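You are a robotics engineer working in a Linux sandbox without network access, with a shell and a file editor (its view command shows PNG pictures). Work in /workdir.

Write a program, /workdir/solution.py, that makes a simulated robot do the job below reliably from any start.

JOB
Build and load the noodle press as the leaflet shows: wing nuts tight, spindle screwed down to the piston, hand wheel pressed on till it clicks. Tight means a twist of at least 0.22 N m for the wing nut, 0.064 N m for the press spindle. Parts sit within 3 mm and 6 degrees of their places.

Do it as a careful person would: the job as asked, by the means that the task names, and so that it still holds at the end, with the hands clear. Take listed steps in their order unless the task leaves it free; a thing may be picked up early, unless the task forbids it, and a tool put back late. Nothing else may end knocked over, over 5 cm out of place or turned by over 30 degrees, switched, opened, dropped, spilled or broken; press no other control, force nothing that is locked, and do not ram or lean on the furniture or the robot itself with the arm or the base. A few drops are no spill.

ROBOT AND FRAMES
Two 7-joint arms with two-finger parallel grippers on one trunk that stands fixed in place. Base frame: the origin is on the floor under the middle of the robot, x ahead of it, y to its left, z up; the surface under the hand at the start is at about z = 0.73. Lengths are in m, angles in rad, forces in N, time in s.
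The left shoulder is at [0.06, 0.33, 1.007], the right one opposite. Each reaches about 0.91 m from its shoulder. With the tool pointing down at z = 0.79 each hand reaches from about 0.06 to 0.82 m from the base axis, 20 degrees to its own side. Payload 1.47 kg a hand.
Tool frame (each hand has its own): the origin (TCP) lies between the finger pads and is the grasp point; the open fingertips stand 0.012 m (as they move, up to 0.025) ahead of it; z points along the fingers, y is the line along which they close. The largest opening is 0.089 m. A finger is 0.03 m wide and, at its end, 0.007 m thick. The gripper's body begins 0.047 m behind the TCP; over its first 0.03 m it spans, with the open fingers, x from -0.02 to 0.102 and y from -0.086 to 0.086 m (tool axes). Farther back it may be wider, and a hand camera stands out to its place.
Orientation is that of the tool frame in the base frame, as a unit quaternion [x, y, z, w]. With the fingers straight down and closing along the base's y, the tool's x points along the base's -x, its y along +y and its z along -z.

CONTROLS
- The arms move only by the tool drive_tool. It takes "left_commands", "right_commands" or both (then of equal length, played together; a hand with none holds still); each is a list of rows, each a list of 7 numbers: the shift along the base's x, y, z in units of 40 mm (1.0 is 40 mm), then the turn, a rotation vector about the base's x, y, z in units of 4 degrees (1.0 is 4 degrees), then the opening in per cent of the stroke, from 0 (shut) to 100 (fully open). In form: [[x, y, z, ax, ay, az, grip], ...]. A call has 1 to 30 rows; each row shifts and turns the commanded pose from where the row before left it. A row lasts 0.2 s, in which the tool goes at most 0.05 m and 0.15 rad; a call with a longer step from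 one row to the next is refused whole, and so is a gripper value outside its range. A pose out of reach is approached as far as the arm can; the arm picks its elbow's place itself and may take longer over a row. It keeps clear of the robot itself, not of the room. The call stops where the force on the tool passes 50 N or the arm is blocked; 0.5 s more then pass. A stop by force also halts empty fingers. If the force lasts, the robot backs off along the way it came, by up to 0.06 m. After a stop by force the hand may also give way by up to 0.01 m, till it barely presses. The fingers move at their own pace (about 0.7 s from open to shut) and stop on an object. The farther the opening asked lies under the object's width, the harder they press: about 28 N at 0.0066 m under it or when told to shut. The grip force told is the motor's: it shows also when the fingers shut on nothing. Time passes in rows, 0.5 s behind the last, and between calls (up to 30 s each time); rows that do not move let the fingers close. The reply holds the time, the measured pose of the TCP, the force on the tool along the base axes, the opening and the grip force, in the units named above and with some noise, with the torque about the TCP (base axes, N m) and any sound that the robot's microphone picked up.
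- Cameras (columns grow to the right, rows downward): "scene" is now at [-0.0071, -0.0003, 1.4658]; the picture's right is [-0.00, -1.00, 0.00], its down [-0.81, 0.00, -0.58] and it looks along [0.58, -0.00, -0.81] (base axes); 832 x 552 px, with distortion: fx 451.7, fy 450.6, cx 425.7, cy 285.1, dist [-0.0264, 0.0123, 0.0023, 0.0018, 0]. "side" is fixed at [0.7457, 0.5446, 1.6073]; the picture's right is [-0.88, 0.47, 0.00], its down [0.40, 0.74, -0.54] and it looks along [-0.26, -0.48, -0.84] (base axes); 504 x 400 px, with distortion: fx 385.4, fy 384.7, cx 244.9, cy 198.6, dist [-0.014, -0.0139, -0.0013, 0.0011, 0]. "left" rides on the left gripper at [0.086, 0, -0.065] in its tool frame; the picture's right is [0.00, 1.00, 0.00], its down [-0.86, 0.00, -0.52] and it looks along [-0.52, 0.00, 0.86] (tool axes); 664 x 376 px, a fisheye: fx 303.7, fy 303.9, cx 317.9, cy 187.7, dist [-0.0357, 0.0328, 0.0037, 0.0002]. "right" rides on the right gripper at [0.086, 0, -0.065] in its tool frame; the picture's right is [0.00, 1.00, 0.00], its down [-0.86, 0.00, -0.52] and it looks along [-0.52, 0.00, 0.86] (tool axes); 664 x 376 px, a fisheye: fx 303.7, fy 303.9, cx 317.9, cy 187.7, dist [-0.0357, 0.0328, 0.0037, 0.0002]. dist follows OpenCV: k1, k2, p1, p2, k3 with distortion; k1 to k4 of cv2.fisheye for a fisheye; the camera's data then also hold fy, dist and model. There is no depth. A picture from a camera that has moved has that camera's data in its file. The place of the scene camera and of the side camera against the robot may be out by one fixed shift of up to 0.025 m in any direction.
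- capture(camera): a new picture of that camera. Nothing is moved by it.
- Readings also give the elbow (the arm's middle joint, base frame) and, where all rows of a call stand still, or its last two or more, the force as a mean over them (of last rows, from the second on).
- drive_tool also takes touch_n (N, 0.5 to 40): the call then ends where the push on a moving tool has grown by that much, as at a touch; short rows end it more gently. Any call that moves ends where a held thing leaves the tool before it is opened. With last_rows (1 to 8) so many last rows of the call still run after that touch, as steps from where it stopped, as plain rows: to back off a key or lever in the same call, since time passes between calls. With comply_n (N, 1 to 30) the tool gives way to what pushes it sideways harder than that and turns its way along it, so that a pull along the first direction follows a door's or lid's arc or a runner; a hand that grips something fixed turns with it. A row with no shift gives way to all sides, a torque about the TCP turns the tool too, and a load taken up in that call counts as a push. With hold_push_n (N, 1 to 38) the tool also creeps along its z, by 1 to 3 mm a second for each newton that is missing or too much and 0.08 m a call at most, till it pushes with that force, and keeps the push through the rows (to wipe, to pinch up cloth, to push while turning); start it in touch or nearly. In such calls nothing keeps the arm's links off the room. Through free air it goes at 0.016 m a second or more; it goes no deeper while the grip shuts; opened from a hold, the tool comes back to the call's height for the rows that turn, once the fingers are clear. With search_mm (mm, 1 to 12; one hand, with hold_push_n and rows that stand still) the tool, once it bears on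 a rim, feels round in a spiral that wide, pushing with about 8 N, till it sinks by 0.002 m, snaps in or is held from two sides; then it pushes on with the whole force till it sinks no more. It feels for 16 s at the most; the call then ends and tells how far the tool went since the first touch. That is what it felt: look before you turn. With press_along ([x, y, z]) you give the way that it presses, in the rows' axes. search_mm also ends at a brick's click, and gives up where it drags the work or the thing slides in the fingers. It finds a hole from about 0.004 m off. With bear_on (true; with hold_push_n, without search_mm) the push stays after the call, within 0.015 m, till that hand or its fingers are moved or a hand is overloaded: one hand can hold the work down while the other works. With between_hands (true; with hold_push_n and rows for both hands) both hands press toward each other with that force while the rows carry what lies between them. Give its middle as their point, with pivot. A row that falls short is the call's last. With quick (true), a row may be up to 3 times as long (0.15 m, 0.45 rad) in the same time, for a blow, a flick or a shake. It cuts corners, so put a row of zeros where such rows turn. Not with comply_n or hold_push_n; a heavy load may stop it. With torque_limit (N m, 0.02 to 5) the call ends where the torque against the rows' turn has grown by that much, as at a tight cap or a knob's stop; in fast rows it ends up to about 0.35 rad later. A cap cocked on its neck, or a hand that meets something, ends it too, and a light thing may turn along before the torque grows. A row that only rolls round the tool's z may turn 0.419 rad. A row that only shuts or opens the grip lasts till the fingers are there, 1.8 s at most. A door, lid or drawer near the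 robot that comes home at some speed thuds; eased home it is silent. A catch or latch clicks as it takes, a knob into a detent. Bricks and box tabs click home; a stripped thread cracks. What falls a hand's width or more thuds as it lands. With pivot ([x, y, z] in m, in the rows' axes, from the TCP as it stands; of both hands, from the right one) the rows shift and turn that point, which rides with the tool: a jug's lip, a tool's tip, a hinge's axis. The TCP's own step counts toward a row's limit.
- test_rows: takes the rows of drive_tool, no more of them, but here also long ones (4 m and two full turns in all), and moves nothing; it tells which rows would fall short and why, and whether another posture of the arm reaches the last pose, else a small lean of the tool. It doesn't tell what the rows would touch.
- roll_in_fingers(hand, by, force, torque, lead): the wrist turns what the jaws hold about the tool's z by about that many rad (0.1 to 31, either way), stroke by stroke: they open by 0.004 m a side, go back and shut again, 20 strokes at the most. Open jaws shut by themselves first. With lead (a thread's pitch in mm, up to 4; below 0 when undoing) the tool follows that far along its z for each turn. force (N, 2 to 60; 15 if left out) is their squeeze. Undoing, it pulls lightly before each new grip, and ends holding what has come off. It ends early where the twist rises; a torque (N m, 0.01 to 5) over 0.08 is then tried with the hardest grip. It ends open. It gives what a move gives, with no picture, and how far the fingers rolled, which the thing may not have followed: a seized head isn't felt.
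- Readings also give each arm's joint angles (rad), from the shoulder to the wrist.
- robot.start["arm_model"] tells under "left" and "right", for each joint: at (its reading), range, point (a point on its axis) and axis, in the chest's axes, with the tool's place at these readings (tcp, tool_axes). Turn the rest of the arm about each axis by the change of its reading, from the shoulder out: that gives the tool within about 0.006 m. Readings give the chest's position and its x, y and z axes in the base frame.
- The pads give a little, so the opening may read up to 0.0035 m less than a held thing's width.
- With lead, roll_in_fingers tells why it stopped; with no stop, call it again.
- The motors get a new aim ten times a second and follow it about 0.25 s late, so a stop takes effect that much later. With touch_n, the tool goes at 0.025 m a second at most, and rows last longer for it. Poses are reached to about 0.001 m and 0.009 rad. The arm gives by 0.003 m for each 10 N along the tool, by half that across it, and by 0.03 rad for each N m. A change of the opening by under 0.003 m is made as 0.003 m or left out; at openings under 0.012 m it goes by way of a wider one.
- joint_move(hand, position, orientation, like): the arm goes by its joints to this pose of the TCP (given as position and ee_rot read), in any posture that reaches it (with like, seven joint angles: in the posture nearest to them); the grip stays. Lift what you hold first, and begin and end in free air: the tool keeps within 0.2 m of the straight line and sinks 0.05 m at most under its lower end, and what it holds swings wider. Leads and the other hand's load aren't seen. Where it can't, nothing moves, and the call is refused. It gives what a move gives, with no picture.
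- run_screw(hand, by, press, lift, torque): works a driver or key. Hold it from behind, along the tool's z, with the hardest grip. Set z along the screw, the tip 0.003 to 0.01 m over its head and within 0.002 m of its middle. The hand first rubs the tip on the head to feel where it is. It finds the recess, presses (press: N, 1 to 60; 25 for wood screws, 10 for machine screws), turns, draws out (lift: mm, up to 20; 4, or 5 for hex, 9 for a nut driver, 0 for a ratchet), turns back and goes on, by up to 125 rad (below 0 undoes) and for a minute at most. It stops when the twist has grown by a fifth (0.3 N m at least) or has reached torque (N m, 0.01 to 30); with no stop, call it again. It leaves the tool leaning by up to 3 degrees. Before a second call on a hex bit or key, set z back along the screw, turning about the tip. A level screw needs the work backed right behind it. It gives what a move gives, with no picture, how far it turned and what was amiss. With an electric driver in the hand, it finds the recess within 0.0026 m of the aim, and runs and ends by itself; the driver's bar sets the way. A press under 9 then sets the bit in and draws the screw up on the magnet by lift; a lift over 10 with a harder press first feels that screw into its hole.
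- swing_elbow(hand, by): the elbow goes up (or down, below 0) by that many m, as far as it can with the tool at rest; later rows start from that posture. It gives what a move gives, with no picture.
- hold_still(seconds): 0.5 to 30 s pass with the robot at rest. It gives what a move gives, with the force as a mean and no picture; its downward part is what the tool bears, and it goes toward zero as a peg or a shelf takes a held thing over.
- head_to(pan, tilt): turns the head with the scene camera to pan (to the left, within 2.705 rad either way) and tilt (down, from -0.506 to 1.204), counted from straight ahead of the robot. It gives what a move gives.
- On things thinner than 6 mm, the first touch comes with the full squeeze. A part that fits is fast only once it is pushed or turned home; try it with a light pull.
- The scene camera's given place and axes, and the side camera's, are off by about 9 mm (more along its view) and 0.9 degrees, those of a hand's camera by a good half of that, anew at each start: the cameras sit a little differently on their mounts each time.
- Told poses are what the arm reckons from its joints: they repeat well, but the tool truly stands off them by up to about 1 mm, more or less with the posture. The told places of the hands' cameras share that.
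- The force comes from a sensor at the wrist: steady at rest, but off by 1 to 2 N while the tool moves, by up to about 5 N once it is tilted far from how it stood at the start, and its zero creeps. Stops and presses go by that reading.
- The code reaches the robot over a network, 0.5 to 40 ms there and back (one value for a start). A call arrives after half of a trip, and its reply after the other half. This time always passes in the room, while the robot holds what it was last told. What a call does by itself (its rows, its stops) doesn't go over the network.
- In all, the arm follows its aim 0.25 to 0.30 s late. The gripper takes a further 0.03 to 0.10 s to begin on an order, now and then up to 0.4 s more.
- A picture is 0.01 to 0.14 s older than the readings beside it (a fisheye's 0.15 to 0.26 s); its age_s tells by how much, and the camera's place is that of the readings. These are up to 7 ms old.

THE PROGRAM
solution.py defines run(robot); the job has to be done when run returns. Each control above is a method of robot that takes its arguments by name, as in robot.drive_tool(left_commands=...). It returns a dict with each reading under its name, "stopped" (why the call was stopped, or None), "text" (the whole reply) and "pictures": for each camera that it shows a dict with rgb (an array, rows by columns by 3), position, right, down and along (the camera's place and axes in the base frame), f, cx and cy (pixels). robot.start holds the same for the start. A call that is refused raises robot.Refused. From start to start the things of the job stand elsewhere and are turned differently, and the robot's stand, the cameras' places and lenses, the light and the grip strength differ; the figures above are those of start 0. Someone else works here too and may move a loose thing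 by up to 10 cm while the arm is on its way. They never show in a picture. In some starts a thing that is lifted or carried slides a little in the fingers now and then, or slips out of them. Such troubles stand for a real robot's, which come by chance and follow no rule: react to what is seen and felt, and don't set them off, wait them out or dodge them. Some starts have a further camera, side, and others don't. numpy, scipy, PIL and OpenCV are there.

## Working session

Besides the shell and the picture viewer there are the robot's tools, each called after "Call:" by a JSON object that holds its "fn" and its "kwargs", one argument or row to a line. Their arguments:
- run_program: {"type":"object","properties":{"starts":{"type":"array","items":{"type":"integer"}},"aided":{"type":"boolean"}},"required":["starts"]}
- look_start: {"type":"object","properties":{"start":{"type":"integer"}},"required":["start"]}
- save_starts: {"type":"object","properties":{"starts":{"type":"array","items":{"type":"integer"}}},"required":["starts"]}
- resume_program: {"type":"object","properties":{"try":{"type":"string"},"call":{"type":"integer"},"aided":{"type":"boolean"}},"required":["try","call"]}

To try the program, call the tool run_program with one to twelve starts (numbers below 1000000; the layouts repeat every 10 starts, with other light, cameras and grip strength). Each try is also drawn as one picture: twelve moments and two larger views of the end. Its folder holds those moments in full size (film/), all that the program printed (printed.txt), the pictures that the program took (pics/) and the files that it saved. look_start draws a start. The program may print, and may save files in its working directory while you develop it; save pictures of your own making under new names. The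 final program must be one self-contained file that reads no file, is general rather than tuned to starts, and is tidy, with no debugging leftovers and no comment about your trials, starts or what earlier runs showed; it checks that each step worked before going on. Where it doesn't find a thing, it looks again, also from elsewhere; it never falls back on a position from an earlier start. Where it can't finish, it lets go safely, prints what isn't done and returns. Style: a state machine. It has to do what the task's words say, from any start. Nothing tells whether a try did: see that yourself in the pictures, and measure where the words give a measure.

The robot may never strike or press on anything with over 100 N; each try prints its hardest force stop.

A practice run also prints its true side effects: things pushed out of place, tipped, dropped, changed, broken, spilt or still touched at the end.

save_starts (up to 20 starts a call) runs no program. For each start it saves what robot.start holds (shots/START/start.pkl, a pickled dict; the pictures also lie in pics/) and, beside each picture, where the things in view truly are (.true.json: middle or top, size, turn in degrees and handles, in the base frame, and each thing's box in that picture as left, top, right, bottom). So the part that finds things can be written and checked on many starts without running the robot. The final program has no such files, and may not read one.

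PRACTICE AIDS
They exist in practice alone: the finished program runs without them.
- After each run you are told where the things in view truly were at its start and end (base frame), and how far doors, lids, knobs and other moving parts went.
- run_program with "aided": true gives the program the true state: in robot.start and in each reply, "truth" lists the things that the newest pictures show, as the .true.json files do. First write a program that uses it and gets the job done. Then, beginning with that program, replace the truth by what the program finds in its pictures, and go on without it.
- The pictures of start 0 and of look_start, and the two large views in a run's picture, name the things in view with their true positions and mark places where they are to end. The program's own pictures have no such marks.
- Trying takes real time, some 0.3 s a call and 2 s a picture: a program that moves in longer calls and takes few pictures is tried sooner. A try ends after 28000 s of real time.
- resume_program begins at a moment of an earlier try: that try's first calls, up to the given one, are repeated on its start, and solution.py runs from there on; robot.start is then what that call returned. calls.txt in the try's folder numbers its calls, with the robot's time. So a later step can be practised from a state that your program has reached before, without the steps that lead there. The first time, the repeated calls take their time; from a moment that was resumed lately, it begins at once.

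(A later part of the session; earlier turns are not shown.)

```bash
cd /workdir && cat build.sh && cat devtail.py && cat ex4.py && wc -l src/*
```

```text
#!/bin/bash
# build.sh final  |  build.sh "python settings" [experiment.py]
cd /workdir
if [ "$1" = final ]; then cat src/*.py > solution.py; else
{ cat src/*.py; echo; echo "STOP=99; TMAX=9999; PRELOAD=None; SKIP=(); RESUME=None; EXPERIMENT=None; STATES='survey choose approach take carry align insert release check recover search give_up finish screw tighten press loosen divert'.split()"; echo "$1"; cat devtail.py; [ -n "$2" ] && cat "$2"; } > solution.py; fi
python3 -c "import ast;ast.parse(open('solution.py').read())"


# ================= DEV
import pickle, time, traceback, os
np.set_printoptions(precision=2, suppress=True, linewidth=200)
cv2.setNumThreads(1)
import ctypes
    for _f in ('scipy_openblas_set_num_threads64_', 'scipy_openblas_set_num_threads', 'openblas_set_num_threads'):
        if hasattr(ctypes.CDLL(_l), _f): getattr(ctypes.CDLL(_l), _f)(1)
LOG = open('log.txt', 'w', buffering=1)
def log(*a): print(*a, file=LOG)
class Proxy:
    def __init__(s, r, n=0): s.r = r; s.n = n; s.start = r.start; s.Refused = r.Refused; s.t = r.start['time']; s.truth = None
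    def __getattr__(s, name):
        if name.startswith('__'): raise AttributeError(name)
        f = getattr(s.r, name)
        def call(**k):
            s.n += 1
            try: r = f(**k)
            except s.Refused as e: log(f'  #{s.n} {name} REFUSED', e); raise
            h = k.get('hand') or ('left' if 'left_commands' in k else 'right')
            if name == 'capture': log(f'  #{s.n} capture'); s.truth = r.get('truth')
            elif name == 'test_rows': log(f'  #{s.n} test', r['text'][:300].replace('\n', ' '))
            else:
                s.t = r['time']
                extra = [l for l in r['text'].split('\n') if not l.startswith(('left_', 'right_', 'time', 'chest', 'head', 'stopped')) and 'joints allow' not in l]
                o = {a: b for a, b in k.items() if not a.endswith('commands')}
                log(f"  #{s.n} t{r['time']:.0f} {'' if name == 'drive_tool' else name} {h[0]} n{len(k.get(h + '_commands', []))} {o or ''}", r[h + '_position'], 'F', r.get(h + '_mean force', r[h + '_contact_force']), 'T', r[h + '_torque'], 'w', r[h + '_width'], r[h + '_finger_force'], 'q', np.degrees(np.array(r[h + '_joint angles'])[[0, 1, 2, 4, 6]]).round().astype(int), (r['stopped'] or '')[:70], *extra)
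            return r
        return call
LOOKS = []
TN = {'noodle press base':'base','noodle bowl':'bowl','bamboo sieve':'sieve','ring yoke':'yoke','press bridge':'bridge','red seal':'seal','brass barrel':'barrel','rice dough':'dough','wooden piston':'piston'}
_look = Arm.look
def look(self):
    v = _look(self); v.n = self.robot.n; T = self.robot.truth
    LOOKS.append(dict(n=v.n, arm=self.name, tool=v.tool, opening=v.opening, mount=self.mount, state=getattr(JOB, 'now', ''), kind=JOB.plan and JOB.plan.thing.kind, held=None if JOB.held is None else JOB.held.copy(), things=[(t.kind, t.pose.copy()) for t in JOB.bench.things], truth=T))
    if T and JOB.plan and JOB.now not in ('search', 'survey', 'approach'):
        th = JOB.plan.thing if JOB.held is None else JOB.in_hand
        ds = [(np.array(t['centre']) - th.middle) * 1e3 for t in (T['things'] if isinstance(T, dict) else T) if TN.get(t['name'], t['name']) == th.kind and 'centre' in t]
        if ds: log('    truth-belief', min(ds, key=np.linalg.norm).round(1))
    return v
Arm.look = look
_fitted = fitted
def fitted(thing, views, known, reach, freedoms=None, least_colour=0.0):
    r = _fitted(thing, views, known, reach, freedoms, least_colour)
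    if JOB.now not in ('survey', 'search') or (JOB.plan and thing is JOB.plan.thing): log(f'    fit {thing.kind} {r.score:.2f} d', (r.pose[:3, 3] - thing.pose[:3, 3]) * 1e3, 'rot', Rotation.from_matrix(r.pose[:3, :3] @ thing.pose[:3, :3].T).as_rotvec(degrees=True), 'at', r.pose[:3, 3].round(4).tolist())
    return r
_sight_hold = Job.sight_hold
def sight_hold(self, view, held, reach):
    r = _sight_hold(self, view, held, reach)
    log(f'    inhand {r.kind} {reach} {r.score:.2f} d', (r.pose[:3, 3] - held[:3, 3]) * 1e3, 'rot', Rotation.from_matrix(r.pose[:3, :3] @ held[:3, :3].T).as_rotvec(degrees=True))
    return r
Job.sight_hold = sight_hold
def desc(arm, t):
    p = arm.posture(t); return f"sw{np.degrees(np.linalg.norm(p[3:6])):.0f} r{np.degrees(p[6]):.0f} s{arm.stretch(t):.3f}"
def snapshot(job):
    B = job.bench
    return dict(things=[(t.kind, t.pose) for t in B.things], clutter=B.clutter, placed=[B.things.index(t) for t in B.built], fastened=job.fastened, mounts=[a.mount for a in job.arms], aims=[a.aim for a in job.arms], openings=[a.opening for a in job.arms], n=job.robot.n)
def restore(job, d):
    B = job.bench; B.things = [Thing(k, p) for k, p in d['things']]; B.clutter = d['clutter']; B.built = [B.things[i] for i in d.get('placed', [])]
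    job.fastened = d.get('fastened', False); job.robot.n = d.get('n', 0)
    for a, m in zip(job.arms, d['mounts']): a.mount = m
    for a, aim, o in zip(job.arms, d.get('aims', []), d.get('openings', [])): a.aim, a.opening = aim, o
SNAPS = []
def wrap(name):
    f = getattr(Job, name)
    def g(self):
        self.now = name; t0 = time.process_time(); n0 = self.robot.n; done = len(self.bench.built)
        if name == 'choose':
            SNAPS.append(snapshot(self)); save()
            if done >= STOP or self.robot.t - self.robot.start['time'] > TMAX: return self.finish
        log(f'{name} [{done}] {self.step.kind} #{self.robot.n}')
        try: r = f(self)
        except Trouble as e: log('  TROUBLE', e); raise
        if name == 'choose' and self.plan:
            p = self.plan; G = p.grasp.pose; tip = carry(G, (0, 0, fingertip(p.grasp.width))); z = G[:3, 2]
            log(f"  PLAN {p.thing.kind} {'F' if p.seat.final else 'P' if p.seat.on_press else 'S'} {p.arm.name} cost {p.cost:.1f} ({p.grasp.cost:.1f} {p.take.cost:.1f} {p.leave.cost:.1f}) w {p.grasp.width} lean {np.degrees(np.arctan2(-z[0],-z[2])):.0f}/{np.degrees(np.arcsin(z[1])):.0f} tip {(tip*1e3).round()} drop {p.leave.drop} | {desc(p.arm,p.take.part@G)} | {desc(p.arm,p.leave.part@G)} cpu {time.process_time()-t0:.1f}")
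        if name in ('insert', 'screw', 'tighten', 'press'):
            d = (self.in_hand.pose - self.plan.leave.part)[:3, 3] * 1e3
            log(f'    height {self.plan.thing.kind}{"" if name == "insert" else " " + name} {d[2]:.1f} drop {self.plan.leave.drop*1e3} off', d[:2], 'calls', self.robot.n - n0, 'offset', np.array(self.bench.offset(self.in_hand, self.step)) * (1e3, 1e3, 1))
        if name in ('survey', 'search'): log('  found', [(t.kind, 'MISSING' if t.missing else '', t.middle.round(3).tolist(), round(tilt_of(t.pose))) for t in self.bench.things if name == 'survey' or t.missing or t is self.plan.thing], f'cpu {time.process_time()-t0:.1f}')
        return r
    g.__name__ = name
    setattr(Job, name, g)
for _n in STATES:
    if hasattr(Job, _n): wrap(_n)
def save(): pickle.dump(dict(snaps=SNAPS, looks=LOOKS), open('dev.pkl', 'wb'))
def which(robot):
    import glob
    P = {int(f.split('/')[-2]): pickle.load(open(f, 'rb'))['pictures']['scene']['position'] for f in glob.glob('/workdir/shots/*/start.pkl')}
    return min(P, key=lambda k: np.abs(np.subtract(P[k], robot.start['pictures']['scene']['position'])).sum())
def print(*a): log('PRINT', *a)
def run(robot):
    import builtins
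    log(os.getcwd())
    global JOB
    JOB = job = Job(Proxy(robot)); job.now = ''
    try:
        state = None
        if PRELOAD:
            job.k = which(robot); restore(job, pickle.load(open(f'/workdir/tmp/pre_{job.k}.pkl', 'rb'))); state = job.choose
        job.steps = [s for s in job.steps if s.kind not in SKIP]
        if RESUME:
            ds = [d for f in RESUME for d in pickle.load(open(f'/workdir/runs/{f}/dev.pkl', 'rb'))['snaps']]
            d = min(ds, key=lambda d: sum(np.abs(a.pose - aim).sum() for a, aim in zip(job.arms, d['aims'])))
            restore(job, d); state = job.choose
        EXPERIMENT(job, state) if EXPERIMENT else job.run(state)
    except Exception:
        traceback.print_exc(file=LOG); builtins.print(traceback.format_exc()[-600:])
    save(); builtins.print('done', len(job.bench.built), 't', job.robot.t, 'cpu', round(time.process_time()), 'MB', __import__('resource').getrusage(0).ru_maxrss // 1024)
def EXPERIMENT(job, state):
    if job.k in (8, 9): THREADS['spindle'] = replace(THREADS['spindle'], tight=0.42)
    if job.k in (7,): THREADS['wing nut'] = replace(THREADS['wing nut'], tight=0.85)
    job.run(state)
   13 src/00_head.py
  236 src/10_geometry.py
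  140 src/20_parts.py
  192 src/30_view.py
   66 src/40_mount.py
  231 src/50_find.py
  173 src/60_arm.py
  320 src/70_plan.py
   54 src/80_steps.py
  118 src/85_bench.py
  434 src/90_job.py
 1977 total
```

```bash
cd /workdir && cat src/90*
```

```text
# ---------------------------------------------------------------- the job

# For the left hand, mirrored for the right one: x, y, heading and lean.
LOOKOUTS = [(0.40, 0.22, -160, -10), (0.45, 0.0, -160, -10), (0.62, 0.02, -170, 0), (0.66, 0.28, -150, 0),
            (0.60, 0.15, -90, 0), (0.68, 0.02, -20, -30), (0.72, 0.28, 0, -30), (0.42, 0.22, 0, -25),
            (0.55, 0.32, 80, 0), (0.60, 0.50, 80, 0)]
LOOKOUT_HEIGHT = 0.98
PARKING = (0.30, 0.50, 1.10)
OFFSETS = grid(spaced(-0.004, 0.004, 0.0004), spaced(-0.004, 0.004, 0.0004), [0.0])
PROBES = 14
WOUND_UP = 135
STROKES = 24
PATIENCE = 12


def lookouts(arm, place, rolls):
    """Tool poses from which the camera sees the place from several sides."""
    over = pointing((min(place[0], 0.74), place[1], max(LOOKOUT_HEIGHT, place[2] + 0.09)), 0)
    return [arm.drawn_in(arm.with_roll(over, roll) @ frame((0.05, 0, 0))) for roll in rolls]


def likely_near(offset, spread):
    """A weight for each of the offsets at which a part is tried on its seat."""
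    return 1 / (1 + ((OFFSETS - offset)[:, :2] ** 2).sum(1) / spread ** 2) ** 2


class Job:
    """A state machine: each state is a method that returns the next one."""

    def __init__(self, robot):
        self.robot = robot
        self.arms = [Arm(robot, "left", 1), Arm(robot, "right", -1)]
        self.bench, self.steps = Bench(), leaflet_steps()
        self.plan, self.views = None, []
        self.held, self.sighted = None, None
        self.begin_step()

    def begin_step(self):
        self.tries, self.shunned, self.fastened = 0, [], False

    def run(self, state=None):
        state = state or self.survey
        while state:
            try:
                state = state()
            except (Trouble, self.robot.Refused) as trouble:
                print(f"{self.step.kind}: {trouble}")
                self.tries += 1
                state = self.recover if self.tries < PATIENCE + 4 else self.give_up

    # The step at hand

    @property
    def remaining(self):
        return self.steps[len(self.bench.built):]

    @property
    def step(self):
        return (self.remaining or self.steps[-1:])[0]

    @property
    def in_hand(self):
        """The part that is held, at the pose that it has now."""
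        return replace(self.plan.thing, pose=self.plan.arm.pose @ self.held)

    @property
    def way_home(self):
        """The state that completes this step once its part is in the seat."""
        return self.screw if self.step.kind in THREADS else self.press if self.step.catch else self.release

    def sits(self, thing, within):
        aside, above, tilt = self.bench.offset(thing, self.step)
        return np.hypot(aside, above) < within and tilt < 5 and (self.fastened or not self.step.catch)

    def mounted(self, thing):
        """Whether the thing is on its thread or pin, so that it must not be lifted."""
        aside, above, tilt = self.bench.offset(thing, self.step)
        return thing.kind == self.step.kind and self.step.catch and aside < 0.005 and tilt < 12 and -0.006 < above < self.step.catch + 0.004

    # Moving about

    def travel(self, arm, goal):
        load = (self.plan.thing.shape, self.held) if self.held is not None and arm is self.plan.arm else None
        opening = arm.width if load else max(arm.width, arm.opening)
        arm.follow(route(arm, arm.aim, goal, self.bench.obstacles(self.plan.thing if load else None), opening, load))

    def park(self, arm):
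        parking = pointing(np.multiply(PARKING, (1, arm.side, 1)), 30 * arm.side)
        if gap(arm.aim, parking) > 0.02:
            self.travel(arm, parking)
        if arm.elbow_drift > 0.35:
            arm.raise_elbow()

    def make_room_for(self, arm):
        for other in self.arms:
            if other is not arm or arm.elbow_drift > 0.7:
                self.park(other)

    def looks_from(self, arm, tools):
        self.make_room_for(arm)
        arm.opening, views = FULL_OPENING, []
        for tool in tools:
            self.travel(arm, tool)
            views.append(arm.look())
        return views

    # Finding and planning

    def survey(self):
        """Looks the table over with both hands, learns how their cameras sit and finds every part."""
        views, bench = [], self.bench
        for arm in self.arms:
            own = self.looks_from(arm, [pointing((x, y * arm.side, LOOKOUT_HEIGHT), heading * arm.side, lean)
                                        for x, y, heading, lean in LOOKOUTS])
            correction = mount_error(own)
            arm.mount = arm.mount @ correction
            for view in own:
                view.pose = view.pose @ correction
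            views += own
        bench.things = bench.things or [find_leaflet(views)]
        bench.take_stock(views, WORK_AREA)
        bench.clutter = find_clutter(views, bench.things)
        return self.choose

    def search(self):
        """Looks from all sides at the place where the part was last."""
        thing = self.plan.thing
        arm = min(self.arms, key=lambda arm: np.linalg.norm(arm.shoulder - thing.middle))
        views = self.looks_from(arm, lookouts(arm, thing.middle, range(-125, 126, 50)))
        self.bench.take_stock(views, [(at - 0.16, at + 0.16) for at in thing.middle[:2]])
        return self.survey if thing.missing else self.choose

    def choose(self):
        """Ticks the step off if its part sits. Else plans a move: to the seat, or first to where a better grasp can be had."""
        self.plan, bench, step = None, self.bench, self.step
        if not self.remaining:
            return self.finish
        if self.tries >= PATIENCE:
            return self.give_up
        if not (bench.loose(step.kind) and bench.loose("base")):
            raise Trouble("the part is not to be seen")
        seat = bench.seat(step)
        thing = min(bench.loose(step.kind), key=lambda thing: gap(thing.pose, seat.poses[0]))
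        if self.sits(thing, 0.0025 + 0.0002 * self.tries):
            thing.pose = upright(thing, thing.pose[2, 3] if step.catch else bench.place(step)[2, 3])
            bench.built.append(thing)
            self.begin_step()
            return self.choose
        self.tries += 1
        planner = bench.planner(bench.burden(thing))
        seats = [seat] * (planner.thing is thing)
        if not self.mounted(thing):
            seats = itertools.chain(seats, [replace(seat, final=False)] * (planner.thing.kind == step.kind == "spindle"),
                                    bench.free_seats(planner.thing))
        self.plan = next(filter(None, (planner.plan(self.arms, seat, self.shunned) for seat in seats)), None)
        if not self.plan:
            raise Trouble("no grasp reaches the part")
        return self.approach

    # Taking a part

    def approach(self):
        """Brings the open hand near the part and looks whether it still stands there."""
        plan, arm = self.plan, self.plan.arm
        self.make_room_for(arm)
        arm.opening, self.views = plan.take.opening, []
        self.travel(arm, backed_off(plan.take.part @ plan.grasp.pose, HOVER))
        self.sight_part(0.005)
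        return self.take

    def sight_part(self, reach):
        """Looks at the part and carries the planned grasp over to where it is seen; gives the tool's pose."""
        plan, thing, known = self.plan, self.plan.thing, self.bench.things
        self.views.append(plan.arm.look())
        for views in (self.views[-1:], self.views) if tilt_of(thing.pose) < 1 else (self.views,):
            seen = tracked(thing, views, known, reach)
            if seen.score > 0.8 * sure(thing.kind):
                plan.take.part = seen.pose @ np.linalg.inv(thing.pose) @ plan.take.part
                thing.pose = seen.pose
                return plan.take.part @ plan.grasp.pose
        raise Trouble("the part is no longer where it was")

    def take(self):
        """Puts the fingers around the part, measures it between them and shuts them."""
        plan, arm, grasp = self.plan, self.plan.arm, self.plan.grasp
        tool = backed_off(plan.take.part @ grasp.pose, 0.007 * grasp.by_wall)
        arm.move(backed_off(tool, 0.045))
        if arm.feel(tool, 0.005):
            self.shunned.append((arm, grasp))
            raise Trouble("the hand met something on its way to the part")
        arm.follow([tool])
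        tool = self.sight_part(0.003)
        if grasp.by_wall:
            arm.move(backed_off(tool, 0.006))
            arm.feel(backed_off(tool, -0.003), 0.0007, 2.0)
            arm.move(backed_off(arm.aim, 0.0005))
        elif gap(tool, arm.pose) > 0.001:
            arm.move(tool)
        arm.set_opening(grasp.shut)
        if not arm.grips(grasp):
            raise Trouble("the fingers did not shut on the part")
        self.held = np.linalg.inv(arm.pose) @ plan.take.part
        self.held[1, 3] = np.linalg.inv(grasp.pose)[1, 3]
        if self.mounted(plan.thing):
            arm.move(standing(*plan.leave.part[:2, 3], arm.aim[2, 3], yaw_of(arm.aim)) @ turn("y", 180))
            return self.way_home
        self.sighted = self.sight_hold(arm.look(), self.held, 0.0015)
        if self.sighted.score > 0.3:
            self.held[1, 3] = self.sighted.pose[1, 3]
        return self.carry

    def sight_hold(self, view, held, reach):
        """The part in the tool's frame, as the view shows it: it may have slid between the pads or swung about their middle."""
        plan, pose, across = self.plan, view.tool @ held, view.tool[:3, 1]
        pads = carry(view.tool, (0, 0, fingertip(plan.grasp.width) - 0.006))
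        freedoms = np.array([[*across, 0, 0, 0], [*UP, 0, 0, 0], [*np.cross(across, pose[:3, 3] - pads), *across]])
        seen, score = fit(plan.thing.shape, pose, [view], freedoms, reach, held=True)
        return Thing(plan.thing.kind, np.linalg.inv(view.tool) @ seen, score)

    def check_hold(self, view):
        """Makes sure that the part is still held, and allows for what it has slid since it was last seen."""
        if not self.plan.arm.grips(self.plan.grasp):
            raise Trouble("the part has left the fingers")
        near, far = (self.sight_hold(view, self.sighted.pose, reach) for reach in (0.0015, 0.008))
        seen = far if far.score > near.score + 0.08 else near
        change = seen.pose @ np.linalg.inv(self.sighted.pose)
        if seen.score > 0.3 and np.linalg.norm(seen.skin - self.sighted.skin, axis=1).max() > 0.0025:
            self.held, self.sighted = change @ self.held, seen
            if tilt_of(change) > 8 and self.plan.seat.final:
                raise Trouble("the part has swung in the fingers")

    # Putting it in place

    def carry(self):
        """Lifts the part and brings it over its seat, looking first from the side and then from straight above."""
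        plan, arm = self.plan, self.plan.arm
        lifts = np.array([shifted(arm.aim, height * UP) for height in np.arange(0.035, 0.19, 0.01)])
        room = self.bench.obstacles(plan.thing).around(arm.aim[:3, 3]).distances(plan.thing.shape, lifts @ self.held).min(1)
        arm.move(arm.drawn_in(lifts[np.argmax(room > 0.008)]), 0.008)
        over = shifted(plan.leave.part, (plan.seat.mouth + 0.03 - plan.leave.part[2, 3]) * UP) @ np.linalg.inv(self.held)
        if plan.seat.final and plan.thing.kind in THREADS:
            over = arm.with_roll(over, WOUND_UP)
            plan.leave.part[:3, :3] = (over @ self.held)[:3, :3]
        aside = -0.03 * over[:3, 0] * (1, 1, 0) / np.linalg.norm(over[:2, 0])
        self.views = []
        for tool in [arm.drawn_in(shifted(over, aside + 0.015 * UP)), over] if plan.seat.on_press else [over]:
            self.travel(arm, tool)
            self.views.append(arm.look())
        return self.align

    def align(self):
        """Measures how the part sits in the fingers and where its seat is, with the same camera."""
        plan = self.plan
        self.check_hold(self.views[-1])
        if plan.seat.on_press:
            for view in self.views:
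                view.hide(Thing(plan.thing.kind, view.tool @ self.held))
            self.bench.sight_press(self.views, self.step.receiver, self.bench.besides(plan.thing))
            poses = self.bench.seat(self.step).poses
            plan.leave.part = poses[np.einsum("nij,ij->n", poses[:, :3, :3], plan.leave.part[:3, :3]).argmax()]
        return self.loosen if plan.grasp.by_wall and plan.seat.on_press else self.insert

    def loosen(self):
        """The seal clings to the inner finger: the outer one is opened clear of the die, and the inner one takes it in alone."""
        plan, arm = self.plan, self.plan.arm
        arm.move(shifted(plan.leave.part, (plan.seat.mouth + 0.003 - plan.leave.part[2, 3]) * UP) @ np.linalg.inv(self.held))
        width = arm.width
        arm.set_opening(width + 0.011)
        self.held[1, 3] += np.sign(self.held[1, 3]) * (arm.width - width) / 2
        plan.leave.drop, plan.leave.opening = 0.0, arm.opening + 0.014
        return self.insert

    def insert(self):
        """Lowers the part by feel; where it stands on a rim, it is tried a little to the side, the way the rim pushes it."""
        plan, arm = self.plan, self.plan.arm
        rim = plan.seat.mouth - plan.leave.part[2, 3]
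        enough = plan.leave.drop + np.clip(0.6 * (rim - plan.leave.drop), 0.002, 0.005)
        belief = likely_near(0, 0.001)
        arm.sounds = ""
        for probe in range(PROBES):
            seated = plan.leave.part @ np.linalg.inv(self.held)
            push = self.lower(shifted(seated, OFFSETS[belief.argmax()]), rim)
            reached = (arm.pose - seated)[:3, 3]
            if reached[2] < enough or not plan.seat.on_press:
                return self.way_home if plan.seat.final else self.release
            if reached[2] < rim - 0.007:
                rim, belief = reached[2], likely_near(reached, 0.0007)
            away = (OFFSETS - reached)[:, :2]
            distance = np.linalg.norm(away, axis=1) + 1e-9
            belief *= 1 - 0.95 * np.exp(-0.5 * (distance / 0.0007) ** 2)
            belief *= np.exp(np.clip(away @ push / distance, -1.5, 1.5))
            if probe % 4 == 3 and not plan.grasp.by_wall:
                self.check_hold(arm.look())
        arm.move(shifted(arm.aim, 0.02 * UP), 0.005)
        raise Trouble("the part does not go into its seat")

    def lower(self, seated, rim):
        """Goes down from just over the rim till something is felt, slowly at both ends of the way; gives the sideways push."""
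        arm, last = self.plan.arm, self.plan.leave.drop or -0.003
        level = max(rim, last) + 0.004
        arm.move(shifted(seated, level * UP))
        unloaded = arm.force
        for height, step, push in ((max(rim - 0.026, last), 0.001, 3.5), (last + 0.007, 0.004, 6.0), (last, 0.001, 5.0)):
            if height < level and arm.feel(shifted(seated, height * UP), step, push):
                break
            level = min(level, height)
        return (arm.force - unloaded)[:2]

    def screw(self):
        """Turns the part down its thread stroke by stroke, with a light push, till it bears."""
        arm, thread = self.plan.arm, THREADS[self.step.kind]
        for _ in range(STROKES):
            if arm.wrist_roll < 45 - WOUND_UP:
                self.regrip(thread)
            pace = 22 if self.bench.offset(self.in_hand, self.step)[1] > 0.004 else 6
            if arm.roll(arm.wrist_roll + WOUND_UP, pace, hold_push_n=3, torque_limit=thread.bearing):
                return self.tighten
        raise Trouble("the thread does not take")

    def regrip(self, thread):
        """Opens, turns back by a stroke and shuts again."""
        arm = self.plan.arm
        arm.set_opening(thread.clear)
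        arm.roll(-thread.stroke, 22)
        arm.set_opening(0)
        if not arm.grips(self.plan.grasp):
            raise Trouble("the part is not on its thread")

    def tighten(self):
        """Twists on in small steps till the wrist feels the twist that is wanted."""
        arm, thread = self.plan.arm, THREADS[self.step.kind]
        if arm.wrist_roll < 25 - WOUND_UP:
            self.regrip(thread)
        arm.set_opening(thread.clear)
        slack = arm.resting_twist()
        arm.set_opening(0)
        for _ in range(30):
            arm.roll(1.5, 1.5)
            if arm.torque[2] - slack > thread.tight and arm.resting_twist() - slack > 0.85 * thread.tight:
                if self.bench.offset(self.in_hand, self.step)[1] > 0.004:
                    raise Trouble("the thread binds before the part is down")
                self.fastened, self.plan.leave.opening = True, thread.clear
                return self.release
        self.tries += 1
        return self.screw if self.tries < PATIENCE else self.recover

    def press(self):
        """Presses the wheel onto the spindle's pin till it clicks."""
        arm = self.plan.arm
        for push in (8, 14, 20, 26, 32):
            if "click" not in arm.sounds:
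                arm.feel(shifted(arm.aim, -0.014 * UP), 0.001, push)
        if "click" not in arm.sounds:
            raise Trouble("the wheel does not click")
        self.fastened = True
        return self.release

    def release(self):
        """Lets go and draws the hand back."""
        plan, arm, thing = self.plan, self.plan.arm, self.plan.thing
        thing.pose = self.in_hand.pose
        if tilt_of(plan.leave.part) < 1:
            thing.pose = upright(thing, thing.pose[2, 3] if self.step.catch and plan.seat.on_press else plan.leave.part[2, 3])
        arm.set_opening(plan.leave.opening)
        self.held = None
        arm.move(backed_off(arm.aim, 0.05), 0.008)
        return self.check

    def check(self):
        """Looks whether the part stands where it was left; in doubt, from other sides too."""
        plan, arm, thing = self.plan, self.plan.arm, self.plan.thing
        views = [arm.look()]
        for tool in [*lookouts(arm, thing.middle, np.clip(arm.wrist_roll + np.array([0, -70, 70]), -140, 140)), None]:
            seen = tracked(thing, views, self.bench.things, 0.003)
            if seen.score > sure(thing.kind) and (not plan.seat.final or self.sits(seen, 0.002)):
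                thing.pose = seen.pose
                return self.choose
            if tool is None:
                raise Trouble("the part is not seen where it was left")
            views += self.looks_from(arm, [tool])

    # When something has gone wrong, and at the end

    def recover(self):
        """Sets down what the hand still holds, or draws the empty hand back to look for the part."""
        if not self.plan:
            return self.survey if self.tries < PATIENCE else self.give_up
        plan, arm, thing = self.plan, self.plan.arm, self.plan.thing
        if self.held is not None:
            thing.pose = self.in_hand.pose
            arm.set_opening(plan.grasp.shut)
            if plan.grasp.by_wall and arm.grips(plan.grasp):
                self.held[1, 3] = self.sighted.pose[1, 3]
                return self.carry
            if arm.grips(plan.grasp) and not self.mounted(thing):
                return self.divert
            if not self.mounted(thing):
                thing.pose = upright(thing, TABLE)
            self.held = None
        arm.set_opening(max(plan.take.opening, arm.opening))
        arm.move(arm.drawn_in(backed_off(arm.aim, 0.05)), 0.008)
        return self.search

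    def divert(self):
        """Finds a free spot for the held part, from where it can be taken anew."""
        plan = self.plan
        planner, grasp = self.bench.planner(plan.thing), replace(plan.grasp, pose=np.linalg.inv(self.held))
        for seat in self.bench.free_seats(plan.thing):
            leave = planner.leaving(plan.arm, grasp, seat, planner.others.around(seat.poses[0, :3, 3]), 7.0)
            if leave.part is not None:
                plan.seat, plan.leave = seat, leave
                return self.carry
        raise Trouble("there is no spot to set the part down")

    def give_up(self):
        """Lowers what is still held till it touches, lets go of it and tells what is left."""
        print("Not done:", ", ".join(step.kind for step in self.remaining))
        with contextlib.suppress(Trouble, self.robot.Refused):
            if self.held is not None:
                arm = self.plan.arm
                arm.feel(shifted(arm.aim, (TABLE - arm.aim[2, 3]) * UP), 0.003)
                arm.set_opening(arm.width + 0.02)
                self.held = None
                arm.move(backed_off(arm.aim, 0.05), 0.008)
        return self.finish

    def finish(self):
        for arm in self.arms:
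            with contextlib.suppress(Trouble, self.robot.Refused):
                self.park(arm)


def run(robot):
    Job(robot).run()
```

```bash
cd /workdir && cat src/60* src/80* src/85*
```

```text
# ---------------------------------------------------------------- the arms

SHOULDER = np.array([0.06, 0.33, 1.007])
ARM_SPAN = 0.640
WRIST_RANGE = np.radians(155)


class Trouble(Exception):
    """Something did not go as planned; the job takes stock and tries again."""


def pointing(position, heading, lean=0.0, roll=0.0):
    """A tool pose: the camera toward the heading, the gripper leaning toward the camera and rolled sideways."""
    return frame(position) @ turn("ZYX", heading, lean, 180 + roll)


def line(start, goal, step, turn_step=0.12):
    """The poses along the shortest way from the start to the goal, the start left out."""
    twist = np.r_[goal[:3, 3] - start[:3, 3], Rotation.from_matrix(goal[:3, :3] @ start[:3, :3].T).as_rotvec()]
    count = int(max(np.linalg.norm(twist[:3]) / step, np.linalg.norm(twist[3:]) / turn_step)) + 1
    return [twisted(start, twist * (k + 1) / count) for k in range(count)]


class Arm:
    def __init__(self, robot, name, side):
        self.robot, self.name, self.side = robot, name, side
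        self.shoulder = SHOULDER * (1, side, 1)
        self.opening, self.sounds = FULL_OPENING, ""
        self.read(robot.start)
        self.aim = self.pose
        picture = robot.start["pictures"][name]
        self.mount = frame((picture["position"] - self.pose[:3, 3]) @ camera_axes(picture))

    def read(self, reply):
        self.reply = reply
        self.pose = frame(reply[f"{self.name}_position"], Rotation.from_quat(reply[f"{self.name}_ee_rot"]).as_matrix())
        self.width = reply[f"{self.name}_width"]
        self.squeeze = reply[f"{self.name}_finger_force"]
        self.force = np.array(reply.get(f"{self.name}_mean force", reply[f"{self.name}_contact_force"]))
        self.torque = np.array(reply[f"{self.name}_torque"])
        self.joints = reply[f"{self.name}_joint angles"]
        self.sounds += "".join(line for line in reply["text"].splitlines() if "heard" in line)

    @property
    def wrist_roll(self):
        return np.degrees(self.posture(self.aim)[6])

    @property
    def elbow_drift(self):
        return abs(self.joints[2])

    def grips(self, grasp):
        return abs(self.width - (grasp.shut or grasp.width)) < 0.004 and self.squeeze > 1.2

    def wrist(self, tools):
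        """Where the wrist's middle stands for these tool poses: it sits off the tool's axis, toward the shoulder."""
        along = tools[..., :3, 2]
        flange = tools[..., :3, 3] - 0.247 * along
        inward = self.shoulder - flange
        inward = inward - (inward * along).sum(-1, keepdims=True) * along
        return flange + 0.076 * inward / np.linalg.norm(inward, axis=-1, keepdims=True)

    def stretch(self, tools):
        return np.linalg.norm(self.wrist(tools) - self.shoulder, axis=-1)

    def bearing(self, tools):
        away = tools[..., :3, 3] - 0.247 * tools[..., :3, 2] - self.shoulder
        return np.arctan2(away[..., 1], away[..., 0])

    def posture(self, tools):
        """Tool poses as position, swing away from straight down and roll of the wrist."""
        along = tools[..., :3, 2]
        axis = np.cross(-UP, along)
        sine = np.linalg.norm(axis, axis=-1, keepdims=True) + 1e-12
        swing = axis / sine * np.arctan2(sine, -along[..., 2:])
        level = Rotation.from_rotvec(-swing).apply(np.array(tools[..., :3, 0]))
        roll = wrapped(np.arctan2(level[..., 1], level[..., 0]) - self.bearing(tools), 2 * np.pi)
        return np.concatenate([tools[..., :3, 3], swing, roll[..., None]], -1)

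    def tool_in(self, posture):
        swung = frame(posture[:3], Rotation.from_rotvec(posture[3:6]).as_matrix())
        return swung @ pointing((0, 0, 0), np.degrees(posture[6] + self.bearing(swung @ turn("x", 180))))

    def drawn_in(self, tool):
        """The pose, brought toward the shoulder as far as it takes to be in reach."""
        away = (self.wrist(tool) - self.shoulder) * (1, 1, 0)
        return shifted(tool, -1.1 * max(self.stretch(tool) - ARM_SPAN, 0) * away / np.linalg.norm(away))

    def sweep(self, start, goal):
        """The poses from the start to the goal on a way that never winds the wrist past its end."""
        first, last = self.posture(start), self.posture(goal)
        if gap(start, self.aim) < 0.3 and np.trace(start[:3, :3].T @ self.aim[:3, :3]) > 2.99:
            first[6] = self.side * self.joints[6] + wrapped(first[6] - self.side * self.joints[6], 2 * np.pi)
        change = last - first
        turning = np.linalg.norm(change[3:6]) + abs(change[6] + self.bearing(goal) - self.bearing(start))
        count = int(max(np.linalg.norm(change[:3]) / 0.035, turning / 0.125)) + 1
        return [self.drawn_in(self.tool_in(first + change * k / count)) for k in range(1, count)] + [goal]

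    def rows(self, poses):
        steps = zip([self.aim, *poses], poses)
        grip = float(np.clip(100 * self.opening / FULL_OPENING, 0, 100))
        return [[*((b[:3, 3] - a[:3, 3]) / 0.04).tolist(),
                 *(Rotation.from_matrix(b[:3, :3] @ a[:3, :3].T).as_rotvec(degrees=True) / 4).tolist(), grip] for a, b in steps]

    def drive(self, poses, **options):
        """Goes through the poses, a row for each; tells why the arm stopped on the way, if it did."""
        for first in range(0, len(poses), 30):
            batch = poses[first:first + 30]
            self.read(self.robot.drive_tool(**{f"{self.name}_commands": self.rows(batch)}, **options))
            self.aim = batch[-1]
            if self.reply["stopped"] or gap(self.aim, self.pose) > 0.012:
                self.aim = self.pose
                return self.reply["stopped"] or "the arm fell short"
        return None

    def follow(self, poses):
        """Goes through the poses in free air and comes to rest."""
        dense = [pose for a, b in zip([self.aim, *poses], poses) for pose in line(a, b, 0.045, 0.14)]
        stopped = self.drive(dense + poses[-1:] * 3)
        if stopped:
            raise Trouble(stopped)
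        self.aim = line(self.aim, self.pose, np.inf, np.inf)[0] if gap(self.aim, self.pose) > 0.003 else self.eased()

    def eased(self):
        """The aim, moved part of the way to the reading: the joints' coarse steps average out, a lasting offset does not."""
        turn_off = Rotation.from_matrix(self.pose[:3, :3] @ self.aim[:3, :3].T).as_rotvec()
        return twisted(self.aim, 0.35 * np.r_[self.pose[:3, 3] - self.aim[:3, 3], turn_off])

    def move(self, goal, step=0.015):
        self.follow(line(self.aim, goal, step, 0.08))

    def feel(self, goal, step, push=3.5):
        """Goes toward the goal until the tool touches something; tells whether it did."""
        stopped = self.drive(line(self.aim, goal, step, 0.03) + [goal], touch_n=push)
        if stopped and "force on the tool" not in stopped:
            raise Trouble(stopped)
        return bool(stopped)

    def with_roll(self, tool, degrees):
        """The pose, turned about the tool's axis till the wrist's roll is that many degrees."""
        return tool @ turn("z", np.degrees(self.posture(tool)[6]) - degrees)

    def roll(self, degrees, pace, **options):
        """Turns the tool about its own axis, by the pace each row; tells why it stopped early, if it did."""
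        angles = spaced(0, degrees, pace)[1:]
        stopped = self.drive([self.aim @ turn("z", angle) for angle in (*angles, degrees, degrees, degrees)], **options)
        self.aim = shifted(self.aim, (self.pose - self.aim)[2, 3] * UP * ("hold_push_n" in options))
        return stopped

    def raise_elbow(self):
        """Brings the elbow back over the line from the shoulder to the hand; it drifts sideways as the arm works."""
        like = np.array(self.joints)
        like[[0, 2, 4, 6]] = -self.side * self.bearing(self.aim), 0, 0, self.side * self.posture(self.aim)[6]
        self.read(self.robot.joint_move(hand=self.name, position=self.aim[:3, 3].tolist(), like=like.tolist(),
                                        orientation=Rotation.from_matrix(self.aim[:3, :3]).as_quat().tolist()))

    def resting_twist(self):
        """The torque about the upright, as the mean of a few readings at rest."""
        twists = [self.torque[2]]
        for _ in range(2):
            self.drive([self.aim])
            twists.append(self.torque[2])
        return np.mean(twists)

    def set_opening(self, opening):
        self.opening = min(opening, FULL_OPENING)
        self.drive([self.aim] * 3)

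    def look(self):
        picture = self.robot.capture(camera=self.name)["pictures"][self.name]
        return View(picture, self.pose, self.width, self.mount)


# ---------------------------------------------------------------- the leaflet's steps

@dataclass(frozen=True)
class Step:
    """One part to put in place. In the frame of the part that receives it: its place, and the height of the mouth.
    It may be let slide so far, and be aimed by so much play toward the press's axis.
    A part with a catch stops that high over its place and is screwed or pressed from there."""
    kind: str
    receiver: str
    place: tuple
    mouth: float
    slide: float = 0.0
    play: float = 0.0
    catch: float = 0.0


def leaflet_steps():
    tip, yoke = ROD_TOP + 0.003, PLATE + 0.050
    bridge = yoke + EYE + 0.070

    def on_rods(kind, z, **more):
        return [Step(kind, "base", (side * ROD_X, ROD_Y, z), tip, **more) for side in SIDES]

    return [Step("bowl", "base", (0, ROD_Y, PLATE), RING_TOP),
            Step("copper die", "base", (-DIE_X, DIE_Y, PLATE), RING_TOP),
            Step("black die", "base", (DIE_X, DIE_Y, PLATE), RING_TOP),
            Step("sieve", "bowl", (0, 0, 0.005), 0.012, play=0.003),
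            *on_rods("short pillar", PLATE, slide=0.06),
            Step("yoke", "base", (0, ROD_Y, yoke), tip, slide=0.01),
            Step("brass die", "yoke", (0, 0, 0), EYE, slide=0.003, play=0.0004),
            Step("seal", "brass die", (0, 0, 0.012), 0.024, slide=0.014, play=0.0004),
            Step("barrel", "brass die", (0, 0, 0.016), 0.024, play=0.0004),
            Step("dough", "barrel", (0, 0, -0.012), 0.050, slide=0.04, play=0.0004),
            Step("piston", "barrel", (0, 0, 0.036), 0.050, slide=0.01, play=0.0004),
            *on_rods("long pillar", yoke + EYE, slide=0.02),
            Step("bridge", "base", (0, ROD_Y, bridge), tip),
            *on_rods("wing nut", bridge + EYE, catch=0.010),
            Step("spindle", "bridge", (0, 0, -0.006), 0.020, catch=0.011),
            Step("wheel", "spindle", (0, 0, 0.064), 0.075, catch=0.006)]


@dataclass(frozen=True)
class Thread:
    """How a part is screwed home: the turn of a stroke in degrees, the opening that clears the part between strokes,
    the twist that tells that it bears, and the twist to end with."""
    stroke: float
    clear: float
    bearing: float
    tight: float


THREADS = {"wing nut": Thread(180, 0.056, 0.16, 0.34), "spindle": Thread(270, 0.044, 0.09, 0.12)}


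# ---------------------------------------------------------------- what is known of the table

STOCK = {"base": 1, "stand": 1, "yoke": 1, "bridge": 1, "bowl": 1, "sieve": 1, "brass die": 1, "copper die": 1,
         "black die": 1, "wheel": 1, "seal": 1, "barrel": 1, "long pillar": 2, "short pillar": 2, "piston": 1,
         "dough": 1, "wing nut": 2, "spindle": 1}


def upright(thing, z):
    return standing(*thing.middle[:2], z, yaw_of(thing.pose))


class Bench:
    """The things of the job, those of them that are built into the press, and points on all other things."""

    def __init__(self):
        self.things, self.built, self.clutter = [], [], np.zeros((0, 3))

    def named(self, kind):
        return next((thing for thing in self.built + self.things if thing.kind == kind), None)

    def loose(self, kind):
        return [thing for thing in self.things if thing.kind == kind and thing not in self.built and not thing.missing]

    def besides(self, thing):
        return [other for other in self.things if other is not thing]

    def obstacles(self, without=None):
        return Obstacles(np.vstack([np.zeros((1, 3)), *(other.skin for other in self.besides(without))]))

    def planner(self, thing):
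        return Planner(thing, self.besides(thing), self.clutter)

    def burden(self, thing):
        """A loose part that lies on the thing, or else the thing itself."""
        lifted = thing.skin + 0.012 * UP
        return next((other for kind in PATCHES for other in self.loose(kind)
                     if other is not thing and other.holds(lifted, 0.001).any()), thing)

    def place(self, step):
        """Where the step's part is to stand."""
        base = self.named("base").pose
        spot = carry(self.named(step.receiver).pose, step.place)
        inward = (carry(base, (0, ROD_Y, 0)) - spot) * (0.5, 0.5, 0)
        return standing(*(spot + inward * min(1, step.play / (np.linalg.norm(inward) + 1e-9))), yaw_of(base))

    def seat(self, step):
        place = self.place(step)
        turns = range(0, 360, 180 if step.kind in ("yoke", "bridge") else 15)
        poses = np.array([shifted(place, step.catch * UP) @ turn("z", yaw) for yaw in turns])
        return Seat(poses, place[2, 3] - step.place[2] + step.mouth, step.slide)

    def offset(self, thing, step):
        """How far the thing is from the step's place: to the side, upward, and in tilt."""
        away, tilt = thing.middle - carry(self.place(step), thing.shape.middle), tilt_of(thing.pose)
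        return np.linalg.norm(away[:2]), away[2], min(tilt, 180 - tilt) if thing.kind in REVERSIBLE else tilt

    def free_seats(self, thing):
        """Seats on the bare table, well within the reach of both hands; the best first."""
        others = self.obstacles(thing).sparse
        spots = grid(spaced(0.33, 0.62, 0.02), spaced(-0.34, 0.34, 0.02), [TABLE])
        free = cKDTree(np.vstack([others.points, self.clutter])[:, :2]).query(spots[:, :2])[0]
        far = np.linalg.norm(np.abs(spots) - SHOULDER * (1, -1, 1), axis=1)
        costs = np.maximum(far - 0.66, 0) + 0.1 * np.linalg.norm(spots - thing.middle, axis=1) - 2 * np.minimum(free, 0.11)
        resting = frame((0, 0, 0.005)) @ turn("y", 80) if thing.kind == "spindle" else np.eye(4)
        resting[:2, 3] -= carry(resting, thing.shape.middle)[:2]
        for _ in range(6):
            spot = spots[costs.argmin()]
            costs[np.linalg.norm(spots - spot, axis=1) < 0.07] = np.inf
            poses = np.array([standing(*spot, yaw) @ resting for yaw in range(0, 360, 15)])
            poses = poses[others.distances(thing.shape, poses).min(1) > 0.02]
            if len(poses):
                yield Seat(poses, poses[0, 2, 3] + 0.002, 0.014, final=False, on_press=False)

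    def move_press(self, pose):
        base = self.named("base")
        change = pose @ np.linalg.inv(base.pose)
        for thing in (base, *self.built):
            thing.pose = change @ thing.pose

    def sight_press(self, views, receiver, known):
        """Measures the base anew, with all that stands on it, and then the part that receives the next one."""
        seen = tracked(self.named("base"), views, known, 0.002)
        if seen.score < 0.6 * sure("base"):
            raise Trouble("the press is not where it was")
        self.move_press(seen.pose)
        if receiver != "base":
            seen = tracked(self.named(receiver), views, known, 0.002, SLIDING)
            if seen.score > 0.6 * sure(receiver):
                self.named(receiver).pose = seen.pose

    def take_stock(self, views, area):
        """Checks the loose things in the area against the views, and looks there for those that are missing."""
        for thing in self.things:
            inside = all(low < at < high for at, (low, high) in zip(thing.middle, area))
            if inside and thing.kind != "leaflet" and thing not in self.built:
                self.check_on(thing, views)
        chart = Chart(views, area)
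        for kind, count in STOCK.items():
            known = [thing for thing in self.things if not thing.missing]
            for new in find(kind, count - sum(thing.kind == kind for thing in known), chart, known):
                lost = [thing for thing in self.things if thing.kind == kind and thing.missing]
                self.update(min(lost, key=lambda thing: gap(thing.pose, new.pose)), new) if lost else self.things.append(new)

    def check_on(self, thing, views):
        known = [other for other in self.things if not other.missing]
        seen = fitted(thing, views, known, 0.003)
        if seen.score < 0.5 and thing.kind in PATCHES:
            seen = max(seen, fitted(thing, views, known, 0.008, FREE), key=lambda fit: fit.score + 0.05 * (fit is seen))
        thing.missing = True
        if seen.score > sure(thing.kind):
            self.update(thing, seen)

    def update(self, thing, seen):
        if thing.kind == "base":
            self.move_press(seen.pose)
        thing.pose, thing.missing = seen.pose, False
```

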